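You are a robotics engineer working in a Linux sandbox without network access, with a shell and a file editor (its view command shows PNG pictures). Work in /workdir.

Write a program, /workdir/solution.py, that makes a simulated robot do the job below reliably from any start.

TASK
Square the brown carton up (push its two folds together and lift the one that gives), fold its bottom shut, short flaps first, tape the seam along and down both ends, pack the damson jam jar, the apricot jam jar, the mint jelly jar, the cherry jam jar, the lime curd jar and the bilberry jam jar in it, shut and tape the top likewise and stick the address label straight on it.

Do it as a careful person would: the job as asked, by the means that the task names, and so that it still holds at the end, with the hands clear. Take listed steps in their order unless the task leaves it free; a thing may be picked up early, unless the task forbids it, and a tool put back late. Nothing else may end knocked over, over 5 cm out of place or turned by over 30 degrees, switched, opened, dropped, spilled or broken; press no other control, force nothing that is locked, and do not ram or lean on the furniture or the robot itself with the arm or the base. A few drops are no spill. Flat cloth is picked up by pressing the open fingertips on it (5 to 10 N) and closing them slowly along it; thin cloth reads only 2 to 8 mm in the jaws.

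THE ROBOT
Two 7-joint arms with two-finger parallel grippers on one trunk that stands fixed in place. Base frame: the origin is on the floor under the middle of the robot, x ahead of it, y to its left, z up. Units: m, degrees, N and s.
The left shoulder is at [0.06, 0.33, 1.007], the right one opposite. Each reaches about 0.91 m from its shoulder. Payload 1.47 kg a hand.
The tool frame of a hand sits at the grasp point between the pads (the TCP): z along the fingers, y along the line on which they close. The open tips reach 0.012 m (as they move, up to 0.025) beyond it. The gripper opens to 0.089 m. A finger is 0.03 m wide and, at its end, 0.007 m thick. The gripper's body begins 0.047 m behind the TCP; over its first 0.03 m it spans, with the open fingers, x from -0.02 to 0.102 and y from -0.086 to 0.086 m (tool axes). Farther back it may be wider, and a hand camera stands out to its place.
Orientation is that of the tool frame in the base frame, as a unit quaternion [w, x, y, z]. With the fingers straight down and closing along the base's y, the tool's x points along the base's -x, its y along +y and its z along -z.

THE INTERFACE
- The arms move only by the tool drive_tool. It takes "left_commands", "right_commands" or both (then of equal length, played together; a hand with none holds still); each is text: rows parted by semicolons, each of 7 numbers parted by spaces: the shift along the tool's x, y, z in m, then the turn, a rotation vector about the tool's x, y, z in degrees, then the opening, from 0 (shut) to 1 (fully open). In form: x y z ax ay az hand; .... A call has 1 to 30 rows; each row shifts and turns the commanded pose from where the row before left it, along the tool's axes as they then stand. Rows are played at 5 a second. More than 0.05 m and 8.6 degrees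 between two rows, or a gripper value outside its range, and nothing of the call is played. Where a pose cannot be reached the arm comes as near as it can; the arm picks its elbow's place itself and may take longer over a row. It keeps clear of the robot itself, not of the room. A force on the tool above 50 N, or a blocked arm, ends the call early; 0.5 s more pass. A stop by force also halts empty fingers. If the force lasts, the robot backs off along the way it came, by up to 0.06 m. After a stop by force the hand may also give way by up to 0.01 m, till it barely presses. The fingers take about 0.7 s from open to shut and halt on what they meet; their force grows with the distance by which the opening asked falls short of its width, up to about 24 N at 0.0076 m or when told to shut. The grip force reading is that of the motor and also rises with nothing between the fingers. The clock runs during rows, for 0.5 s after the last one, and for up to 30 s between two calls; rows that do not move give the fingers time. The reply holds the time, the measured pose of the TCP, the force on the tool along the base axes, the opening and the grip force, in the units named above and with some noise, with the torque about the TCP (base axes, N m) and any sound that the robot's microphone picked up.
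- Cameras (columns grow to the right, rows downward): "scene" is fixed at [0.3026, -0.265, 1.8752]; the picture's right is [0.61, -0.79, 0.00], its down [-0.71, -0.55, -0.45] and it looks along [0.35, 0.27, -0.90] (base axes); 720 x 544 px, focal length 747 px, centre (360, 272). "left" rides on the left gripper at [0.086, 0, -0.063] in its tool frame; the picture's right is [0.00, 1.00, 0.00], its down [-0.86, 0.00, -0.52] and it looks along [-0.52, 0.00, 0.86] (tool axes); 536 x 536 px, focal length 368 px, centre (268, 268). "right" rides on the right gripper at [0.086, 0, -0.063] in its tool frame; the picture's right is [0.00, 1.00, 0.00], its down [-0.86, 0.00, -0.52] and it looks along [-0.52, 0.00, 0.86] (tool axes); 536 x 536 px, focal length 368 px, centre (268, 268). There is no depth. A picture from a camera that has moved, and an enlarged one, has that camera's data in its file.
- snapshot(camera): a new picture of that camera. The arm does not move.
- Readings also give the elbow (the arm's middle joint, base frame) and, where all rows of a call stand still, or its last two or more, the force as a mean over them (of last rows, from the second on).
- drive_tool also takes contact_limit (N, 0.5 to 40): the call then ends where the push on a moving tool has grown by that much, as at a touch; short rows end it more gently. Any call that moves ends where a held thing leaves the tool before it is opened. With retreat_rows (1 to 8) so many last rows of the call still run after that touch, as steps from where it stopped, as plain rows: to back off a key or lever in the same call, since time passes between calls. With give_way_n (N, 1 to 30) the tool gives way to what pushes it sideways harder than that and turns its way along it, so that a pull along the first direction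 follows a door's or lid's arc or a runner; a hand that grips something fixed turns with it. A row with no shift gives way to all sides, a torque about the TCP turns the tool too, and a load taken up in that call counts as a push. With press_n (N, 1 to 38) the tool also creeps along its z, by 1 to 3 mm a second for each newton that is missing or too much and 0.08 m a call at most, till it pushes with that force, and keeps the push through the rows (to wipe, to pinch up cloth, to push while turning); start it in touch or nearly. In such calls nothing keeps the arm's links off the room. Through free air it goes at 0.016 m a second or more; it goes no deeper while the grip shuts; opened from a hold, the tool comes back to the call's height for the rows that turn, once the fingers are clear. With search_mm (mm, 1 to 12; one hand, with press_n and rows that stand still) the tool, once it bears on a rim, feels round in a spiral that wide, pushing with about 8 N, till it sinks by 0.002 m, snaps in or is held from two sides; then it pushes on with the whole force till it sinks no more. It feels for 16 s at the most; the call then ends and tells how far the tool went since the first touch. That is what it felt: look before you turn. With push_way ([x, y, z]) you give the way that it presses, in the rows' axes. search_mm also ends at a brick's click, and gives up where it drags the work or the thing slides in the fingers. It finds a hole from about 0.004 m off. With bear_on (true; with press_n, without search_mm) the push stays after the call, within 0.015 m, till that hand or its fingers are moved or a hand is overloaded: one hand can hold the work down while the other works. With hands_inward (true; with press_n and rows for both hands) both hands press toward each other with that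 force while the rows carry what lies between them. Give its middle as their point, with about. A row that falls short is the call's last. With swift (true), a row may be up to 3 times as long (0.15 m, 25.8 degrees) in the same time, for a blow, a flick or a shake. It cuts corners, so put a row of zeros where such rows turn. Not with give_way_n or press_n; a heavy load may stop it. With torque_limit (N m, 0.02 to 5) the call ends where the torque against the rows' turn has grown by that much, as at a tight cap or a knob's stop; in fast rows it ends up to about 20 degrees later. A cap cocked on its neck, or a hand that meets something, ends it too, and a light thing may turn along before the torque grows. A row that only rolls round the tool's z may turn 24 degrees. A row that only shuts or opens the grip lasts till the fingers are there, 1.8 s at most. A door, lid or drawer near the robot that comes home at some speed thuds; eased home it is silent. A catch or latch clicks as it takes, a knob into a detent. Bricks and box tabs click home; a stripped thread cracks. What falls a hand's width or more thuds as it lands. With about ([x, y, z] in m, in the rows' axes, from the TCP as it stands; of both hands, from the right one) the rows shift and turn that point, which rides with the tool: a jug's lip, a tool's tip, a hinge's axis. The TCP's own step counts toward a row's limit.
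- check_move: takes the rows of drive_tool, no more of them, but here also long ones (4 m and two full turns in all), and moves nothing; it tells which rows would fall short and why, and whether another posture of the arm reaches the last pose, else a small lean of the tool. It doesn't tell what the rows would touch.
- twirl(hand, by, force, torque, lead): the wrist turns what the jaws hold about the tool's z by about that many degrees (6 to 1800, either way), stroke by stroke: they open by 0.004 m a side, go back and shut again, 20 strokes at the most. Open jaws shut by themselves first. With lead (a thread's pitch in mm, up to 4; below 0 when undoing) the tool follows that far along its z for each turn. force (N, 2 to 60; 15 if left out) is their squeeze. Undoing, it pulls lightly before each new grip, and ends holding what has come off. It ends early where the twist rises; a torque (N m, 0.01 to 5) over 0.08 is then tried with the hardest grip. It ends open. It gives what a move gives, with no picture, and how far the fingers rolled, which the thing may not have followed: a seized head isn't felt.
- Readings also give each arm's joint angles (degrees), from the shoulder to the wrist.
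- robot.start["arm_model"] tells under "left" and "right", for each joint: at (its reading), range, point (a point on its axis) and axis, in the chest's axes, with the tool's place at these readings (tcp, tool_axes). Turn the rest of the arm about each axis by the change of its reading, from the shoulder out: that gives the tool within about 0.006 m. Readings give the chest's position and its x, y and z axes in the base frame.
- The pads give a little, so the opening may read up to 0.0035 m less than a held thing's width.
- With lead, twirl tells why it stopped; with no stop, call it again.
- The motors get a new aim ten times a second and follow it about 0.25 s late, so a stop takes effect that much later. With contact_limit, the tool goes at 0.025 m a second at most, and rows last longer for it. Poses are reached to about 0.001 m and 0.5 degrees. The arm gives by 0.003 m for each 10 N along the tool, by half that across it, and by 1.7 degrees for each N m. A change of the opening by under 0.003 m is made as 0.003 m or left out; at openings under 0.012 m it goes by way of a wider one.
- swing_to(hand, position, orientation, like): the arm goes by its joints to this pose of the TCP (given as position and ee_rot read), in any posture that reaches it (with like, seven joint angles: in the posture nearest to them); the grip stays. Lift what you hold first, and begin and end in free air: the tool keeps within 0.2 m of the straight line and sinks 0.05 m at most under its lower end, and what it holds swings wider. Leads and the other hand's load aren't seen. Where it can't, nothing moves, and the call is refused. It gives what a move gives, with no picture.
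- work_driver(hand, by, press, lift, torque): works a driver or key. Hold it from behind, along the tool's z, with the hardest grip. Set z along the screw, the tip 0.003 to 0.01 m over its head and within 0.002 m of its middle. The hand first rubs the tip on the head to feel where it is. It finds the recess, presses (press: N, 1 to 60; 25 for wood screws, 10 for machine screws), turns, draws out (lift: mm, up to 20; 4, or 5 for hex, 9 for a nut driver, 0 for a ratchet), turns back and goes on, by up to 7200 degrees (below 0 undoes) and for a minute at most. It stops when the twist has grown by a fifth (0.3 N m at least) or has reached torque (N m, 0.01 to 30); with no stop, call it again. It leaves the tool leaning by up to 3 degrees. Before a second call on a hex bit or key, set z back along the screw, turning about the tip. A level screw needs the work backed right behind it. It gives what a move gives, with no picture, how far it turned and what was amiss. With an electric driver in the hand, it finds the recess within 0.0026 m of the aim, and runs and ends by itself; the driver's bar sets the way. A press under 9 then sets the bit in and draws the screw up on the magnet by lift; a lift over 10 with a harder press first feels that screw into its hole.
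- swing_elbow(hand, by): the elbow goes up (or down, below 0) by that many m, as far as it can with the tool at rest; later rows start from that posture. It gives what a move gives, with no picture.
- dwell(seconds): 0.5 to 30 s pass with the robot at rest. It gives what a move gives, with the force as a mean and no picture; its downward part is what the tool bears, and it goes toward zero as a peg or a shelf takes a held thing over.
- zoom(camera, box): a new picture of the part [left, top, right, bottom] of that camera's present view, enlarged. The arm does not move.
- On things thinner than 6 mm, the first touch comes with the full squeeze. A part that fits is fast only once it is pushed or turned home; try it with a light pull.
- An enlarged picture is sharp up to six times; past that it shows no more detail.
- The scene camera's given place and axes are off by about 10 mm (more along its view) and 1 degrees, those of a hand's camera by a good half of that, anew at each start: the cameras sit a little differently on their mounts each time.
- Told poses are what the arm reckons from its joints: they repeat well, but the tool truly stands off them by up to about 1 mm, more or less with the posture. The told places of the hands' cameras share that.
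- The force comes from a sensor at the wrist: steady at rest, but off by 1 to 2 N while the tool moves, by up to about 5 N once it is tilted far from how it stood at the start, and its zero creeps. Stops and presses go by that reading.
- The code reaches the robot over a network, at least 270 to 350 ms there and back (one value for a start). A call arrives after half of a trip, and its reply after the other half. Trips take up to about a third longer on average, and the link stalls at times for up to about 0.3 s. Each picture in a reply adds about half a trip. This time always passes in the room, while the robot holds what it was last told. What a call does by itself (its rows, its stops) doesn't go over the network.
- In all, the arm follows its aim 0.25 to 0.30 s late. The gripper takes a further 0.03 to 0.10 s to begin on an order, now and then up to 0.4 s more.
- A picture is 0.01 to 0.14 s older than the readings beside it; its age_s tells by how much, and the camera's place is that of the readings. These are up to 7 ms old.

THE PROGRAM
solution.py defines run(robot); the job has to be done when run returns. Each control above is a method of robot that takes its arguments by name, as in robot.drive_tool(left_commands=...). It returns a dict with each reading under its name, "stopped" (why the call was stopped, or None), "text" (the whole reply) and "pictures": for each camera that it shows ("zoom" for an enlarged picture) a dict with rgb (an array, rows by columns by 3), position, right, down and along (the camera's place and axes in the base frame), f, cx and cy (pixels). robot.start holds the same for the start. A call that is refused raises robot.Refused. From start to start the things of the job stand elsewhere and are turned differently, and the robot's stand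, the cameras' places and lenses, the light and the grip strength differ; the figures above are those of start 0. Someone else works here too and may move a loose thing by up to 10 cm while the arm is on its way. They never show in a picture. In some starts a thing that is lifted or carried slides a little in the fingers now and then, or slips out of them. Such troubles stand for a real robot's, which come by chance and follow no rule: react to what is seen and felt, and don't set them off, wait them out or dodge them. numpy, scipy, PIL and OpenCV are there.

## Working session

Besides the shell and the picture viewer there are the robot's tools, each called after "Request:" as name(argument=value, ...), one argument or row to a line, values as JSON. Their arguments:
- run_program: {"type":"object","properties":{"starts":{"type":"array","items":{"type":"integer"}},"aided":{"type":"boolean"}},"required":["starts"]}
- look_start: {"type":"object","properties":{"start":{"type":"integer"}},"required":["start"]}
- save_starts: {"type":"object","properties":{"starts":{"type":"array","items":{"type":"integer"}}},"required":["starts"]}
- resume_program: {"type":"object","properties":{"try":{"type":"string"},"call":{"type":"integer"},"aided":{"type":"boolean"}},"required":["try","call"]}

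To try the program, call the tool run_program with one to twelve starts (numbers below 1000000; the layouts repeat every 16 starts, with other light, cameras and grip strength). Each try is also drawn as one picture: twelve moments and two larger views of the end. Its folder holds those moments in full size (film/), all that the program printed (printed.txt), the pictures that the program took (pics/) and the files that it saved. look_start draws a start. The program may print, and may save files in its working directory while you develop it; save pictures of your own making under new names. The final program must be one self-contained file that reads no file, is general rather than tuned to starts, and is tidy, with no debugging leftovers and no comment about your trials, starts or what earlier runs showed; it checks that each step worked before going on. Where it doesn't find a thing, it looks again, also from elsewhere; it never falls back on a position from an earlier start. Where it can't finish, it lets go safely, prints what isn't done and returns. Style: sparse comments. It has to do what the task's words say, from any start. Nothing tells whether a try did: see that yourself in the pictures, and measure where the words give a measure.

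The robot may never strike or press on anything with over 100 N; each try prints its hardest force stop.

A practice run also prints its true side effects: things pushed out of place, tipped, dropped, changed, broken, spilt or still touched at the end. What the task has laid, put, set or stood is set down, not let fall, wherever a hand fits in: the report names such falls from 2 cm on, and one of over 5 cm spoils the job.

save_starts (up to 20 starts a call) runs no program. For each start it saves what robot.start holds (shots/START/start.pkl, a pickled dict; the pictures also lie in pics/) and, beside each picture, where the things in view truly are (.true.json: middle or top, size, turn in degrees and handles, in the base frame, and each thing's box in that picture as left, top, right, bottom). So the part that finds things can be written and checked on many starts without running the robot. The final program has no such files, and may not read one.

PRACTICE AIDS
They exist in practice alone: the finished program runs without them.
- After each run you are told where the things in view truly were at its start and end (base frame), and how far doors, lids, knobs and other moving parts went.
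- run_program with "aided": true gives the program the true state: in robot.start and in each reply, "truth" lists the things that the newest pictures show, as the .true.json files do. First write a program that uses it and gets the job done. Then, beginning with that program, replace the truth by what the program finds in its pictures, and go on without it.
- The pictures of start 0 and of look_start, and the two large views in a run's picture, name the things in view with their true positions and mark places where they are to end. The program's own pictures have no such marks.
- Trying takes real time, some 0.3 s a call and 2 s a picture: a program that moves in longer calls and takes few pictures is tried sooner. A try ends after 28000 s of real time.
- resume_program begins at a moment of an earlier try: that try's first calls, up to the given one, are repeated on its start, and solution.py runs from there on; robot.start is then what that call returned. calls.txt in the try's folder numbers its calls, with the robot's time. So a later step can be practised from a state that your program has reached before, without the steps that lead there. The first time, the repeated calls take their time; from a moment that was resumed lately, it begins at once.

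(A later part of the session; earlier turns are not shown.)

```bash
cd /workdir; ls dev; wc -l dev/p*.py; cat dev/p0_core.py
```

```text
b.sh
cdata.py
dbg.py
e1.py
e2.py
fake.py
kin.py
last.sh
layouts.py
lg.sh
lib0.py
lib1.py
mk.sh
off.py
p0_core.py
p1_vision.py
p2_job.py
p2_job.v1
p2_job.v2
p3_dev.py
sheet.py
t1.py
t2.py
t3.py
t4.py
t5.py
t6.py
t7.py
t8.py
t9.py
top.py
vis.py
x1.py
x2.py
x3.py
  268 dev/p0_core.py
  396 dev/p1_vision.py
  732 dev/p2_job.py
  123 dev/p3_dev.py
 1519 total
"""Erects a carton, packs six jars in it, tapes it shut and labels it."""
import colorsys
import re
from functools import partial

import cv2
import numpy as np
from scipy import ndimage
from scipy.optimize import least_squares, linear_sum_assignment
from scipy.spatial import KDTree
from scipy.spatial.transform import Rotation

A = np.array
norm = np.linalg.norm
X, Y, Z = np.eye(3)
SIDE = {'left': 1, 'right': -1}
TABLE = 0.74
STROKE = 0.0888
WRIST = 0.247
REACH = 0.685
CAMERA = A([0.086, 0, -0.063])
GAZE = A([-0.5174, 0, 0.8557])


class Snag(Exception):
    """A step did not work out."""


class Slip(Snag):
    """A held thing has left the fingers."""


def unit(v):
    return A(v, float) / norm(v)


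def cos(deg):
    return np.cos(np.radians(deg))


def sin(deg):
    return np.sin(np.radians(deg))


def wrap(deg, period=360):
    return (deg + period / 2) % period - period / 2


def heading(deg):
    return A([cos(deg), sin(deg), 0])


def azimuth(v):
    return np.degrees(np.arctan2(v[1], v[0]))


def level(p, z):
    return A([p[0], p[1], z])


def rot(axis, deg):
    return Rotation.from_rotvec(unit(axis) * deg, degrees=True).as_matrix()


def turn_between(R, S):
    return Rotation.from_matrix(R.T @ S).as_rotvec(degrees=True)


def frame(z, x):
    """Tool axes as columns, from the fingers' direction and the camera's side."""
    z = unit(z)
    x = unit(x - z * (x @ z))
    return np.column_stack([x, np.cross(z, x), z])


def hanging(roll, tilt=(0, 0, 0)):
    """Tool axes with the fingers down and the camera toward roll, then tilted by a rotation vector."""
    return Rotation.from_rotvec(tilt, degrees=True).as_matrix() @ frame(-Z, heading(roll))


def tilt_and_roll(R):
    axis = np.cross(-Z, R[:, 2])
    tilt = axis / (norm(axis) + 1e-12) * np.degrees(np.arctan2(norm(axis), -R[2, 2]))
    return tilt, azimuth(Rotation.from_rotvec(-tilt, degrees=True).apply(R[:, 0]))


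def tip(opening):
    """How far the fingertips reach beyond the TCP."""
    return np.interp(opening, [0, 0.25, 0.5, 0.75, 1], [0.025, 0.0248, 0.0235, 0.019, 0.012])


def touch(point, normal, R, opening=0.0, gap=0.0):
    """Goal that puts the fingertips on a surface."""
    reach = 0.012 * abs(R[:, 0] @ normal) + (opening * STROKE / 2 + 0.003) * abs(R[:, 1] @ normal) + 0.004
    return point - R[:, 2] * (tip(opening) - 0.004) + normal * (reach + gap), R, opening


def viewpoint(eye, target, top):
    """Goal that has the hand camera look from eye at target, with the picture's top toward top."""
    R = frame(A(target) - eye, top) @ frame(GAZE, X).T
    return eye - R @ CAMERA, R


class Arms:
    """Moves the hands through goals: (position, axes, opening), where None or nothing means unchanged."""

    def __init__(self, robot):
        self.robot = robot
        self.last = robot.start
        self.heard = []
        self.holding = {}
        self.shoulder = {h: A(self.last['chest position']) + [0.06, 0.33 * s, 0] for h, s in SIDE.items()}
        self.aim = {h: (*self.pose(h), min(1.0, self.gap(h) / STROKE)) for h in SIDE}

    def call(self, name, **kw):
        reply = getattr(self.robot, name)(**kw)
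        if 'left_position' in reply:
            self.last = reply
        for sounds in re.findall(r'heard: (.*)', reply['text']):
            self.heard += re.findall(r'\w+', sounds)
        return reply

    def pose(self, h):
        w, x, y, z = self.last[h + '_ee_rot']
        return A(self.last[h + '_position']), Rotation.from_quat([x, y, z, w]).as_matrix()

    def gap(self, h):
        return self.last[h + '_opening']

    def force(self, h):
        return A(self.last[h + '_wrist_force'])

    def stretch(self, h, p, R):
        return p - WRIST * R[:, 2] - self.shoulder[h]

    def reaches(self, h, p, R, *_):
        return norm(self.stretch(h, p, R)) < REACH

    def within_reach(self, h, p, R, opening=None):
        """The goal, with the hand tipped toward its shoulder as far as it takes to reach it."""
        for _ in range(30):
            if self.reaches(h, p, R):
                break
            R = rot(np.cross(R[:, 2], p - self.shoulder[h]), 2) @ R
        return p, R, opening

    def swivel(self, h, start, goal):
        """Axes along a leg; wide turns go the way round that keeps the wrist off its end stop."""
        turn = turn_between(start[1], goal[1])
        if norm(turn) < 45:
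            return lambda t: start[1] @ Rotation.from_rotvec(t * turn, degrees=True).as_matrix()
        ends = []
        for p, R, _ in (start, goal):
            tilt, roll = tilt_and_roll(R)
            out = azimuth(self.stretch(h, p, R) + 0.1 * X)
            wound = wrap(roll - out)
            joint = SIDE[h] * self.last[h + '_joint angles'][6]
            if R is start[1] and norm(turn_between(R, self.pose(h)[1])) < 5 and abs(wound - joint) > 270:
                wound += 360 * np.sign(joint)
            ends.append(np.r_[out + wound, tilt])
        mix = lambda t: ends[0] + t * (ends[1] - ends[0])
        return lambda t: hanging(mix(t)[0], mix(t)[1:])

    def trace(self, goals, step, turn):
        """Cuts the way into rows, drawing the wrist in where a turn would carry it out of reach."""
        poses = {h: [self.aim[h]] for h in goals}
        for k in range(max(map(len, goals.values()))):
            legs, rows = {}, 1
            for h, way in goals.items():
                start = poses[h][-1]
                wanted = (*way[k], None, None, None) if k < len(way) else (None,) * 3
                goal = [a if b is None else b for a, b in zip(start, wanted)]
                axes = self.swivel(h, start, goal)
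                swept = 10 * max(norm(turn_between(axes(t), axes(t + 0.1))) for t in (0, 0.45, 0.9))
                rows = max(rows, int(np.ceil(max(norm(goal[0] - start[0]) / step, swept / turn) - 1e-3)))
                legs[h] = start, goal, axes
            for h, (start, goal, axes) in legs.items():
                most = max(REACH - 0.01, *(norm(self.stretch(h, p, R)) for p, R, _ in (start, goal)))
                for t in np.arange(1, rows + 1) / rows:
                    p, R = start[0] + t * (goal[0] - start[0]), axes(t)
                    out = self.stretch(h, p, R)
                    poses[h].append((p - out * max(0, 1 - most / norm(out)), R, start[2] + t * (goal[2] - start[2])))
        return poses

    def go(self, goals, step=0.04, turn=8.0, hold=0, **options):
        """Plays the hands' lists of goals together. Tells whether a touch ended the move."""
        poses = self.trace(goals, step, turn)
        for way in poses.values():
            way += [way[-1]] * hold
        total = len(way) - 1
        for first in range(0, total, 30):
            rows = {h + '_commands': ';'.join(map(self.row, way[first:first + 30], way[first + 1:])) for h, way in poses.items()}
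            reply = self.call('drive_tool', **rows, **options)
            stopped = reply['stopped']
            at = re.search(r'stopped in row (\d+)', reply['text'])
            done = min(first + (int(at[1]) if at else 30), total)
            self.aim.update({h: way[done] for h, way in poses.items()})
            if not stopped and 'out of reach' not in reply['text']:
                self.check_holds()
                continue
            # Any stop takes the push off both hands.
            pushing = {h: [aim] for h, aim in self.aim.items() if h not in poses and norm(aim[0] - self.pose(h)[0]) > 0.003}
            self.aim = {h: (*self.pose(h), aim[2]) for h, aim in self.aim.items()}
            self.check_holds()
            if not stopped or 'contact_limit' not in options and 'left the tool' not in stopped:
                raise Snag(stopped or 'a hand did not reach its goal')
            if 'left the tool' in stopped:
                rest = {h: way[done:] for h, way in poses.items()}
                return self.go({**pushing, **rest}, min(0.045, max(step, 0.01) * 1.1), 8.3, **options)
            if pushing:
                self.go(pushing)
            return True
        return False

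    def check_holds(self):
        for h, width in self.holding.items():
            if self.gap(h) < width - 0.008:
                del self.holding[h]
                raise Slip('a thing slipped out of the %s hand' % h)

    @staticmethod
    def row(a, b):
        return ' '.join('%.5f' % v for v in (*a[1].T @ (b[0] - a[0]), *turn_between(a[1], b[1]), b[2]))

    def move(self, h, p=None, R=None, opening=None, **options):
        return self.go({h: [(p, R, opening)]}, **options)

    def both(self, steps, **options):
        return self.go({h: [s[h] for s in steps] for h in SIDE}, **options)

    def shifted(self, h, by):
        return (self.aim[h][0] + by,)

    def raised(self, h, z):
        """Goal straight above the hand, no lower than z."""
        p, R, _ = self.aim[h]
        return self.within_reach(h, level(p, max(p[2], z)), R)

    def check_clasp(self, least):
        across = unit(level(self.aim['left'][0] - self.aim['right'][0], 0))
        if min(s * self.force(h) @ across for h, s in SIDE.items()) < least:
            raise Snag('the carton is not between the hands')

    def snap(self, camera):
        return self.call('snapshot', camera=camera)['pictures'][camera]

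    def grip(self, h, width):
        self.move(h, opening=max(0, width - 0.016) / STROKE, hold=4)
        if abs(self.gap(h) - width) > 0.005:
            raise Snag('the %s hand missed its grip' % h)
        self.holding[h] = width

    def release(self, h, gap):
        self.holding.pop(h, None)
        self.move(h, opening=gap / STROKE, hold=3)

    def rest(self):
        """Brings both hands to their resting places, with the elbows up."""
        homes = {h: (A([0.42, 0.33 * s, 1.12]), hanging(0), 1.0) for h, s in SIDE.items()}
        self.go({h: [self.raised(h, 1.08), homes[h]] for h in SIDE})
        for h, (p, R, _) in homes.items():
            if abs(A(self.last[h + '_joint angles'])[[0, 2, 4]]).max() > 25:
                x, y, z, w = Rotation.from_matrix(R).as_quat()
                try:
                    self.call('swing_to', hand=h, position=p.tolist(), orientation=[w, x, y, z], like=[0, 0, 0, 110, 0, 70, 0])
                    self.aim[h] = (*self.pose(h), 1.0)
                except self.robot.Refused:
                    pass
```

```bash
cd /workdir; cat dev/p1_vision.py
```

```text
JARS = {'damson jam': 262, 'apricot jam': 33, 'mint jelly': 145, 'cherry jam': 357, 'lime curd': 54, 'bilberry jam': 214}
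LID = 0.805
LID_RADIUS = 0.023
# The carton is measured from the middle of its walls, with x along the seam.
LONG, WIDE, HIGH = 0.123, 0.089, 0.0525


def ring(count):
    angles = np.arange(count) * 360 / count
    return np.column_stack([cos(angles), sin(angles), np.zeros(count)])


def blur(image, sigma):
    return cv2.GaussianBlur(image, (0, 0), sigma)


def sample(image, uv):
    """Interpolated values of an image at (column, row) places."""
    flat = np.float32(uv).reshape(-1, 2)
    size = len(flat)
    grid = np.resize(flat, (-(-size // 1000), 1000, 2))
    values = cv2.remap(image, grid, None, cv2.INTER_LINEAR, borderMode=cv2.BORDER_REPLICATE)
    return values.reshape(-1, *image.shape[2:])[:size].reshape(*uv.shape[:-1], *image.shape[2:])


def tones(rgb):
    """Lightness, redness and yellowness, as logarithms so that the light's strength drops out."""
    r, g, b = np.moveaxis(np.log(rgb + 8), -1, 0)
    return np.stack([(r + g + b) / 3, r - g, g - b], -1)


def peaks(score, least, apart):
    rows, columns = np.nonzero((score >= ndimage.maximum_filter(score, apart)) & (score > least))
    return sorted(zip(rows, columns), key=lambda at: -score[at])


class View:
    """A hand camera's picture, with the camera's place corrected for how it sits on its mount."""

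    def __init__(self, picture, hand, gap, mount):
        self.hand = hand
        self.rgb = np.float32(picture['rgb'])
        self.smoothed = {}
        self.told = A(picture['position']), np.column_stack([picture[k] for k in ('right', 'down', 'along')])
        self.f, self.centre = picture['f'], A([picture['cx'], picture['cy']])
        self.remount(mount)
        self.open = self.clear_of_fingers(gap)

    def remount(self, mount):
        self.eye = self.told[0] + self.told[1] @ mount[:3]
        self.axes = self.told[1] @ Rotation.from_rotvec(mount[3:]).as_matrix()

    def clear_of_fingers(self, gap):
        mask = np.ones(self.rgb.shape[:2], np.float32)
        axes = np.column_stack([Y, np.cross(GAZE, Y), GAZE])
        for s in (-1, 1):
            corners = A([[x, s * (gap / 2 + y), z] for x in (-0.016, 0.016)
                         for y, z in ((0, tip(gap / STROKE)), (0.008, tip(gap / STROKE)), (0.03, -0.04), (-0.01, -0.05))])
            seen = (corners - CAMERA) @ axes
            cv2.fillConvexPoly(mask, cv2.convexHull(np.int32(self.centre + self.f * seen[:, :2] / seen[:, 2:])), 0)
        mask = cv2.erode(mask, np.ones((45, 45)))
        mask[:2] = mask[-2:] = mask[:, :2] = mask[:, -2:] = 0
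        return mask

    def project(self, points):
        seen = (points - self.eye) @ self.axes
        return self.centre + self.f * seen[..., :2] / np.maximum(seen[..., 2:], 1e-3)

    def on_plane(self, uv, z):
        ray = self.axes @ np.r_[(uv - self.centre) / self.f, 1]
        return self.eye + ray * (z - self.eye[2]) / ray[2]

    def colours(self, points):
        return sample(self.rgb, self.project(points))

    def tones(self, sigma):
        if sigma not in self.smoothed:
            self.smoothed[sigma] = blur(tones(self.rgb), sigma)
        return self.smoothed[sigma]

    def shows(self, points):
        return sample(self.open, self.project(points)) > 0.99

    def overhead(self, z, pitch, reach=0.42):
        """The picture laid on a level plane: places, colours and where they are valid."""
        steps = np.arange(-reach, reach, pitch)
        x, y = np.meshgrid(self.eye[0] + steps, self.eye[1] + steps, indexing='ij')
        places = np.dstack([x, y, np.full_like(x, z)])
        return places, self.colours(places), self.shows(places)


def disc_contrast(image, inner, outer):
    """How far an image falls off outward, on all but a few sides, around each pixel."""
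    at = lambda shift: np.roll(image, tuple(-np.round(shift[:2]).astype(int)), (0, 1))
    falls = np.sort([at(inner * d) - at(outer * d) for d in ring(16)], 0)
    return falls[2:8].mean(0)


def fit_circle(view, centre, radius, channel, slack=0.005):
    """Middle of a level disc that is brighter in channel than what lies round it, and the share of its rim found."""
    spokes = ring(48)
    radii = radius + np.arange(-slack, slack, 0.00025)
    for _ in range(2):
        profile = channel(view.colours(centre + spokes[:, None] * radii[:, None]))
        fall = -ndimage.gaussian_filter(profile, (0.7, 3), order=(0, 1), mode=('wrap', 'nearest'))
        found = radii[fall.argmax(1)] - radius
        miss = lambda q: spokes[:, :2] @ q[:2] + q[2] - found
        fit = least_squares(miss, np.zeros(3), loss='cauchy', f_scale=0.0005)
        centre = centre + np.r_[fit.x[:2], 0]
    return centre, np.mean(abs(fit.fun) < 0.0012) * (abs(fit.x[2]) < 0.002)


def gingham(view, centre):
    """How strongly a disc is chequered, the colour that its dark checks take away, and how white it is."""
    steps = np.arange(-16, 16) * 0.001
    offsets = np.dstack([*np.meshgrid(steps, steps), np.zeros((32, 32))])
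    patch = view.colours(centre + offsets)
    grey = patch.sum(2)
    window = np.outer(np.hanning(32), np.hanning(32))
    power = abs(np.fft.fft2((grey - grey.mean()) * window, (128, 128))) ** 2
    waves = np.hypot(*np.meshgrid(*[np.fft.fftfreq(128)] * 2))
    crossed = np.minimum(power, np.roll(np.rot90(power), 1, 0))
    checks = crossed[(waves > 1 / 10) & (waves < 1 / 7)].max() / power.sum() * 100
    low, high = np.quantile(grey, [0.3, 0.7])
    light, dark = patch[grey >= high].mean(0), patch[grey <= low].mean(0)
    return checks, 1 - dark / light, np.median(patch.min(2))


def mismatch(name, hues):
    """How far the hues seen on a lid lie from that of the named jar."""
    return np.median([abs(wrap(hue - JARS[name])) for hue in hues if hue is not None] or [25])


def find_lids(view, z=LID):
    """Middles and hues of the jar lids that a picture shows. A lid in glare has no hue."""
    pitch = 0.002
    places, rgb, valid = view.overhead(z, pitch)
    blue = blur(rgb[..., 2], 1.1)
    score = disc_contrast(blue, 0.018 / pitch, 0.028 / pitch) / (blur(blue, 4) + 20) * ndimage.minimum_filter(valid, 27)
    lids = []
    for at in peaks(score, 0.05, 15)[:12]:
        centre, rim = fit_circle(view, places[at], LID_RADIUS, lambda c: c[..., 2] + 0.5 * c[..., 1])
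        checks, tint, white = gingham(view, centre)
        chequered = checks > 0.22 and tint.max() > 0.04
        if (chequered and rim > 0.45 or white > 235 and rim > 0.7) and all(norm(centre - other) > 0.03 for other, _ in lids):
            lids.append((centre, 360 * colorsys.rgb_to_hsv(*1 - tint)[0] if chequered else None))
    return lids


def gather(sightings, within):
    """Groups sightings, each of which begins with a place, by that place."""
    groups = []
    for sighting in sightings:
        near = [g for g in groups if norm(np.mean([s[0] for s in g], 0) - sighting[0]) < within]
        if near:
            near[0].append(sighting)
        else:
            groups.append([sighting])
    return groups


def calibrate(views):
    """How the two cameras sit on their mounts, such that all pictures agree on where the lids are."""
    groups = gather([(c, view, view.project(c)) for view in views for c, _ in find_lids(view)], 0.035)
    leeway = np.tile([0.006] * 3 + [0.012] * 3, 2)

    def miss(q):
        for view in views:
            view.remount(q[:6] if view.hand == 'left' else q[6:])
        places = [A([view.on_plane(uv, LID) for _, view, uv in group]) for group in groups]
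        return np.concatenate([(p - p.mean(0)).ravel() / 0.0005 for p in places] + [0.5 * q / leeway])

    q = least_squares(miss, np.zeros(12), x_scale=leeway).x
    q = least_squares(miss, q, x_scale=leeway, loss='cauchy', f_scale=2).x
    return {'left': q[:6], 'right': q[6:]}


def place(points, poses):
    """Points of a thing's own frame, for each of its poses (x, y, yaw)."""
    x, y, yaw = np.moveaxis(A(poses, float)[..., None, :], -1, 0)
    a, b, z = np.moveaxis(A(points, float), -1, 0)
    c, s = cos(yaw), sin(yaw)
    return np.stack(np.broadcast_arrays(x + c * a - s * b, y + s * a + c * b, z), -1)


def sides(corners):
    return list(zip(corners, np.roll(corners, -1, 0)))


def rectangle(x0, x1, y0, y1, z):
    return A([[x0, y0, z], [x1, y0, z], [x1, y1, z], [x0, y1, z]])


class Outline:
    """A thing's edges, in short pieces. A step tells how the tones change from an edge's right to its left."""

    def __init__(self, edges, step=None, panels=(), piece=0.04):
        pieces = []
        for a, b in edges:
            count = max(1, round(norm(b - a) / piece))
            along = (np.arange(4 * count) + 0.5) / (4 * count)
            pieces.append((a + along[:, None] * (b - a)).reshape(count, 4, 3))
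        self.pieces = np.concatenate(pieces)
        self.step, self.panels = step, panels

    def unhidden(self, view, pose):
        points = place(self.pieces.reshape(-1, 3), pose)
        seen = view.shows(points)
        for panel in self.panels:
            corner, a, _, b = place(panel, pose)
            normal = unit(np.cross(a - corner, b - corner))
            depth = (points - corner) @ normal
            share = depth / (depth - (view.eye - corner) @ normal + 1e-9)
            hit = points + share[:, None] * (view.eye - points) - corner
            inside = [abs(hit @ side / (side @ side) - 0.5) < 0.5 - 0.003 / norm(side) for side in (a - corner, b - corner)]
            seen &= ~((abs(depth) > 0.005) & (share > 0) & (share < 1) & inside[0] & inside[1])
        return self.pieces[seen.reshape(-1, 4).all(1)]

    def strengths(self, view, pieces, poses, sigma):
        uv = view.project(place(pieces.reshape(-1, 3), poses)).reshape(len(poses), -1, 4, 2)
        run = uv[:, :, 3:] - uv[:, :, :1]
        left = run[..., ::-1] * [1, -1] / (norm(run, axis=-1, keepdims=True) + 1e-6) * 1.2 * sigma
        change = (sample(view.tones(sigma), uv + left) - sample(view.tones(sigma), uv - left)).mean(2)
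        size = norm(change * [1, 2, 2], axis=-1) if self.step is None else change @ self.step
        return size / (abs(size) + 0.15)

    def fit(self, views, pose, slack, turn):
        """The best pose within slack and turn of the given one, and how well the edges show there."""
        pose, span = A(pose, float), A([slack, slack, turn])
        radius = norm(self.pieces[..., :2], axis=-1).max()
        for sigma in (4, 2, 1, 1):
            pitch = A([1, 1, np.degrees(1 / radius)]) * min(0.0013 * sigma, span[0] / 3)
            grids = [np.arange(-n, n + 1) * p for n, p in zip(np.ceil(span / pitch), pitch)]
            poses = pose + np.stack(np.meshgrid(*grids), -1).reshape(-1, 3)
            seen = [(view, self.unhidden(view, pose)) for view in views]
            seen = [(view, pieces) for view, pieces in seen if len(pieces)]
            count = sum(len(pieces) for _, pieces in seen)
            if count < len(self.pieces) / 5:
                return pose, 0.0
            score = np.concatenate([sum(self.strengths(view, pieces, batch, sigma).sum(1) for view, pieces in seen)
                                    for batch in np.array_split(poses, 1 + len(poses) // 2000)]) / count
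            pose, span = poses[score.argmax()], 1.2 * pitch
        return pose, score.max()


class Plan:
    """The table top seen from above, put together from several pictures."""
    PITCH = 0.004

    def __init__(self, views):
        self.xs, self.ys = np.arange(0.2, 1.05, self.PITCH), np.arange(-0.8, 0.8, self.PITCH)
        x, y = np.meshgrid(self.xs, self.ys, indexing='ij')
        self.places = np.dstack([x, y, np.full_like(x, TABLE)])
        layers = np.ma.masked_array([sample(view.tones(1), view.project(self.places)) for view in views],
                                    [np.dstack([~view.shows(self.places)] * 3) for view in views])
        self.tones = np.float32(np.ma.median(layers, 0).filled(0))
        self.light, self.red, self.yellow = np.moveaxis(self.tones, -1, 0)
        self.brown = (self.yellow > 0.16) & (self.yellow > self.red - 0.12)

    def at(self, image, points):
        return sample(np.float32(image), (points[..., 1::-1] - [self.ys[0], self.xs[0]]) / self.PITCH)

    def front_edge(self):
        share = self.brown[self.xs < 0.6][:, abs(self.ys + 0.05) < 0.5].mean(1)
        return self.xs[np.cumsum(share - 0.45).argmin()] + self.PITCH / 2

    def free_top(self, edge):
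        """Places for a jar's lid that lie well inside the table's top."""
        top = ndimage.binary_closing(self.brown, iterations=3)[self.xs > edge + 0.02][:40].mean(0) > 0.4
        left, right = self.ys[ndimage.binary_opening(top, iterations=5)][[-1, 0]]
        return block([edge + 0.045, right + 0.05, LID], [0.8, left - 0.05, LID], 0.012)[::2]

    def card(self):
        """The two ends of the instruction card's foot."""
        white = (abs(self.yellow) < 0.16) & (abs(self.red) < 0.16) & (self.light > np.median(self.light[self.brown]) - 0.3)
        white &= self.places[..., 0] > self.front_edge() + 0.2
        white = ndimage.binary_opening(ndimage.binary_closing(white, iterations=2), iterations=2)
        parts, count = ndimage.label(white)
        if not count:
            return None
        part = parts == 1 + np.bincount(parts.ravel())[1:].argmax()
        columns = np.nonzero(part.any(0))[0]
        foot = self.places[part.argmax(0)[columns], columns, :2]
        if len(foot) < 50:
            return None
        lines = [(a, unit(b - a)) for a, b in zip(foot[::2], foot[30::2])]
        on_line = max((abs((foot - a) @ [d[1], -d[0]]) < 0.007 for a, d in lines), key=np.sum)
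        line, ends = np.polyfit(foot[on_line, 1], foot[on_line, 0], 1), foot[on_line][[0, -1], 1]
        return np.column_stack([np.polyval(line, ends), ends, [TABLE] * 2])


def flat_outline():
    half = [(0.133, 0.035), (0.133, 0.202), (0.05, 0.202), (0.05, 0.206)]
    half = [(0.05, -0.206), (0.05, -0.202), (0.137, -0.202), (0.137, 0.035)] + half
    corners = A([(x, y, TABLE + 0.007) for x, y in half + [(-x, y) for x, y in half[::-1]]])
    edges = [(a, b) for a, b in sides(corners) if norm(b - a) > 0.01]
    return Outline(edges, A([0, -0.5, -1.5]))


def find_flat(views):
    """Pose of the flat carton; its x runs from the bottom flaps to the top flaps."""
    plan = Plan(views)
    inner, outer = (Outline(sides(rectangle(-0.137 - m, 0.137 + m, -0.205 - m, 0.205 + m, 0)), piece=1).pieces.reshape(-1, 3) for m in (-0.01, 0.01))
    poses = np.stack(np.meshgrid(np.arange(0.44, 0.8, 0.008), np.arange(-0.3, 0.25, 0.008), np.arange(-45, 46, 3)), -1).reshape(-1, 3)
    within, without = place(inner, poses), place(outer, poses)
    contrast = np.clip(abs(plan.at(plan.yellow, without) - plan.at(plan.yellow, within)), 0, 0.12) * plan.at(plan.brown, within)
    score = contrast.mean(1) - plan.at(plan.yellow, within).std(1)
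    return flat_outline().fit(views, poses[score.argmax()], 0.012, 4)


def tube_outline(angle):
    """The opened carton lying on a long wall, with its x along the tube and its end walls at angle."""
    shift, top = 0.085 * cos(angle), TABLE + 0.004 + 0.17 * sin(angle)
    low, high = rectangle(-0.135, 0.135, shift - 0.123, shift + 0.123, TABLE), rectangle(-0.136, 0.136, -shift - 0.122, -shift + 0.122, top)
    walls = [A([low[k], low[k + 1], high[k + 1], high[k]]) for k in (0, 2)]
    return Outline(sides(low) + sides(high) + list(zip(low, high)), panels=walls + [high])


def box_outline(state, height):
    """The standing carton, with its upper flaps open, spread, folded or shut."""
    low, rim = (rectangle(-LONG, LONG, -WIDE, WIDE, z) for z in (TABLE, height + 0.051))
    panels = [A([*foot, *head[::-1]]) for foot, head in zip(sides(low), sides(rim))]
    edges = sides(low) + list(zip(low, rim))
    angles = {'open': (0, 0), 'spread': (-33, 0), 'folded': (48, 90), 'shut': (90, 90)}[state]
    for k, (a, b) in enumerate(sides(rim)):
        angle, along = angles[k % 2], unit(b - a)
        out = (0.083 if k % 2 else 0.086) * (rot(along, -angle) @ Z)
        flap = A([a + 0.003 * along, b - 0.003 * along, b - 0.003 * along + out, a + 0.003 * along + out])
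        panels.append(flap)
        edges += [(a, b)] * bool(angle) + sides(flap)[1:] * (angle < 90)
    return Outline(edges, panels=panels)


def find_tube(views, near):
    """Pose of the lying carton, how well it shows, and the angle of its walls."""
    pose, _ = tube_outline(80).fit(views, near, 0.12, 15)
    return max(((*tube_outline(angle).fit(views, pose, 0.025, 4), angle) for angle in range(60, 100, 4)), key=lambda f: f[1])


def taped_share(views, pose, top):
    """The share of the seam that is more orange than the flaps beside it."""
    line = lambda v: place([[u, v, top] for u in np.linspace(-0.11, 0.11, 23)], pose)
    taped = False
    for view in views:
        orange = [sample(view.tones(1), view.project(line(v))) @ [0, 1, 1] for v in (-0.008, 0.008, -0.05, 0.05)]
        taped |= np.minimum(*orange[:2]) - np.maximum(*orange[2:]) > 0.12
    return taped.mean()


def find_gun(views):
    """Pose of the lying tape gun: its roller's place, and the way from its handle to there."""
    redness = lambda rgb: tones(rgb) @ np.float32([0, 1, -1])
    hubs = []
    for view in views:
        places, rgb, valid = view.overhead(0.798, 0.003)
        score = disc_contrast(blur(redness(rgb), 1), 9, 14) * ndimage.minimum_filter(valid, 25)
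        for at in peaks(score, 0.4, 15)[:1]:
            centre, rim = fit_circle(view, places[at], 0.0365, redness)
            if rim > 0.6:
                hubs.append((centre, view))
    if not hubs:
        return None
    group = max(gather(hubs, 0.02), key=len)
    hub = np.mean([centre for centre, _ in group], 0)
    yaws = np.arange(-180, 180, 0.25)
    poses = np.column_stack([np.tile(hub[:2], (len(yaws), 1)), yaws])
    score = 0
    for _, view in group:
        lines = [place([[a, b - 0.027, 0.778] for a in np.linspace(-0.17, -0.08, 10)], poses) for b in (-0.006, 0.006, -0.019, 0.019)]
        red = [np.clip(redness(view.colours(line)), -0.1, 0.6) for line in lines]
        score += ((red[0] + red[1] - red[2] - red[3]) * view.shows(lines[0])).mean(1)
    yaw = yaws[ndimage.gaussian_filter1d(score, 6, mode='wrap').argmax()]
    return np.r_[place([[0.1055, -0.058, 0]], [*hub[:2], yaw])[0, :2], yaw]


def find_label(views, z=0.816, near=None):
    """Pose of the label, with its x from the bar code to the heading."""
    white = Outline(sides(rectangle(-0.057, 0.057, -0.038, 0.038, z)), A([0.5, -0.5, -0.5]))
    band = Outline(sides(rectangle(-0.026, -0.010, -0.033, 0.033, z)), A([0, 1, -0.5]))
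    found = []
    for view in views:
        places, rgb, valid = view.overhead(z, 0.004)
        blue = np.log(rgb[..., 2] + 30)
        score = disc_contrast(blur(blue, 2), 6, 16) * ndimage.minimum_filter(valid, 15)
        for at in peaks(score, 0.15, 15)[:3] if near is None else [None]:
            pose, fit = white.fit([view], [*(places[at] if near is None else near)[:2], 0], 0.025, 90)
            ways = A([pose, pose + [0, 0, 180]])
            red = band.strengths(view, band.pieces, ways, 2).mean(1)
            found.append((fit + red.max(), ways[red.argmax()]))
    if not found:
        return None, 0
    score, pose = max(found, key=lambda f: f[0])
    pose, fit = white.fit(views, pose, 0.004, 3)
    return np.r_[pose[:2], wrap(pose[2])], score
```

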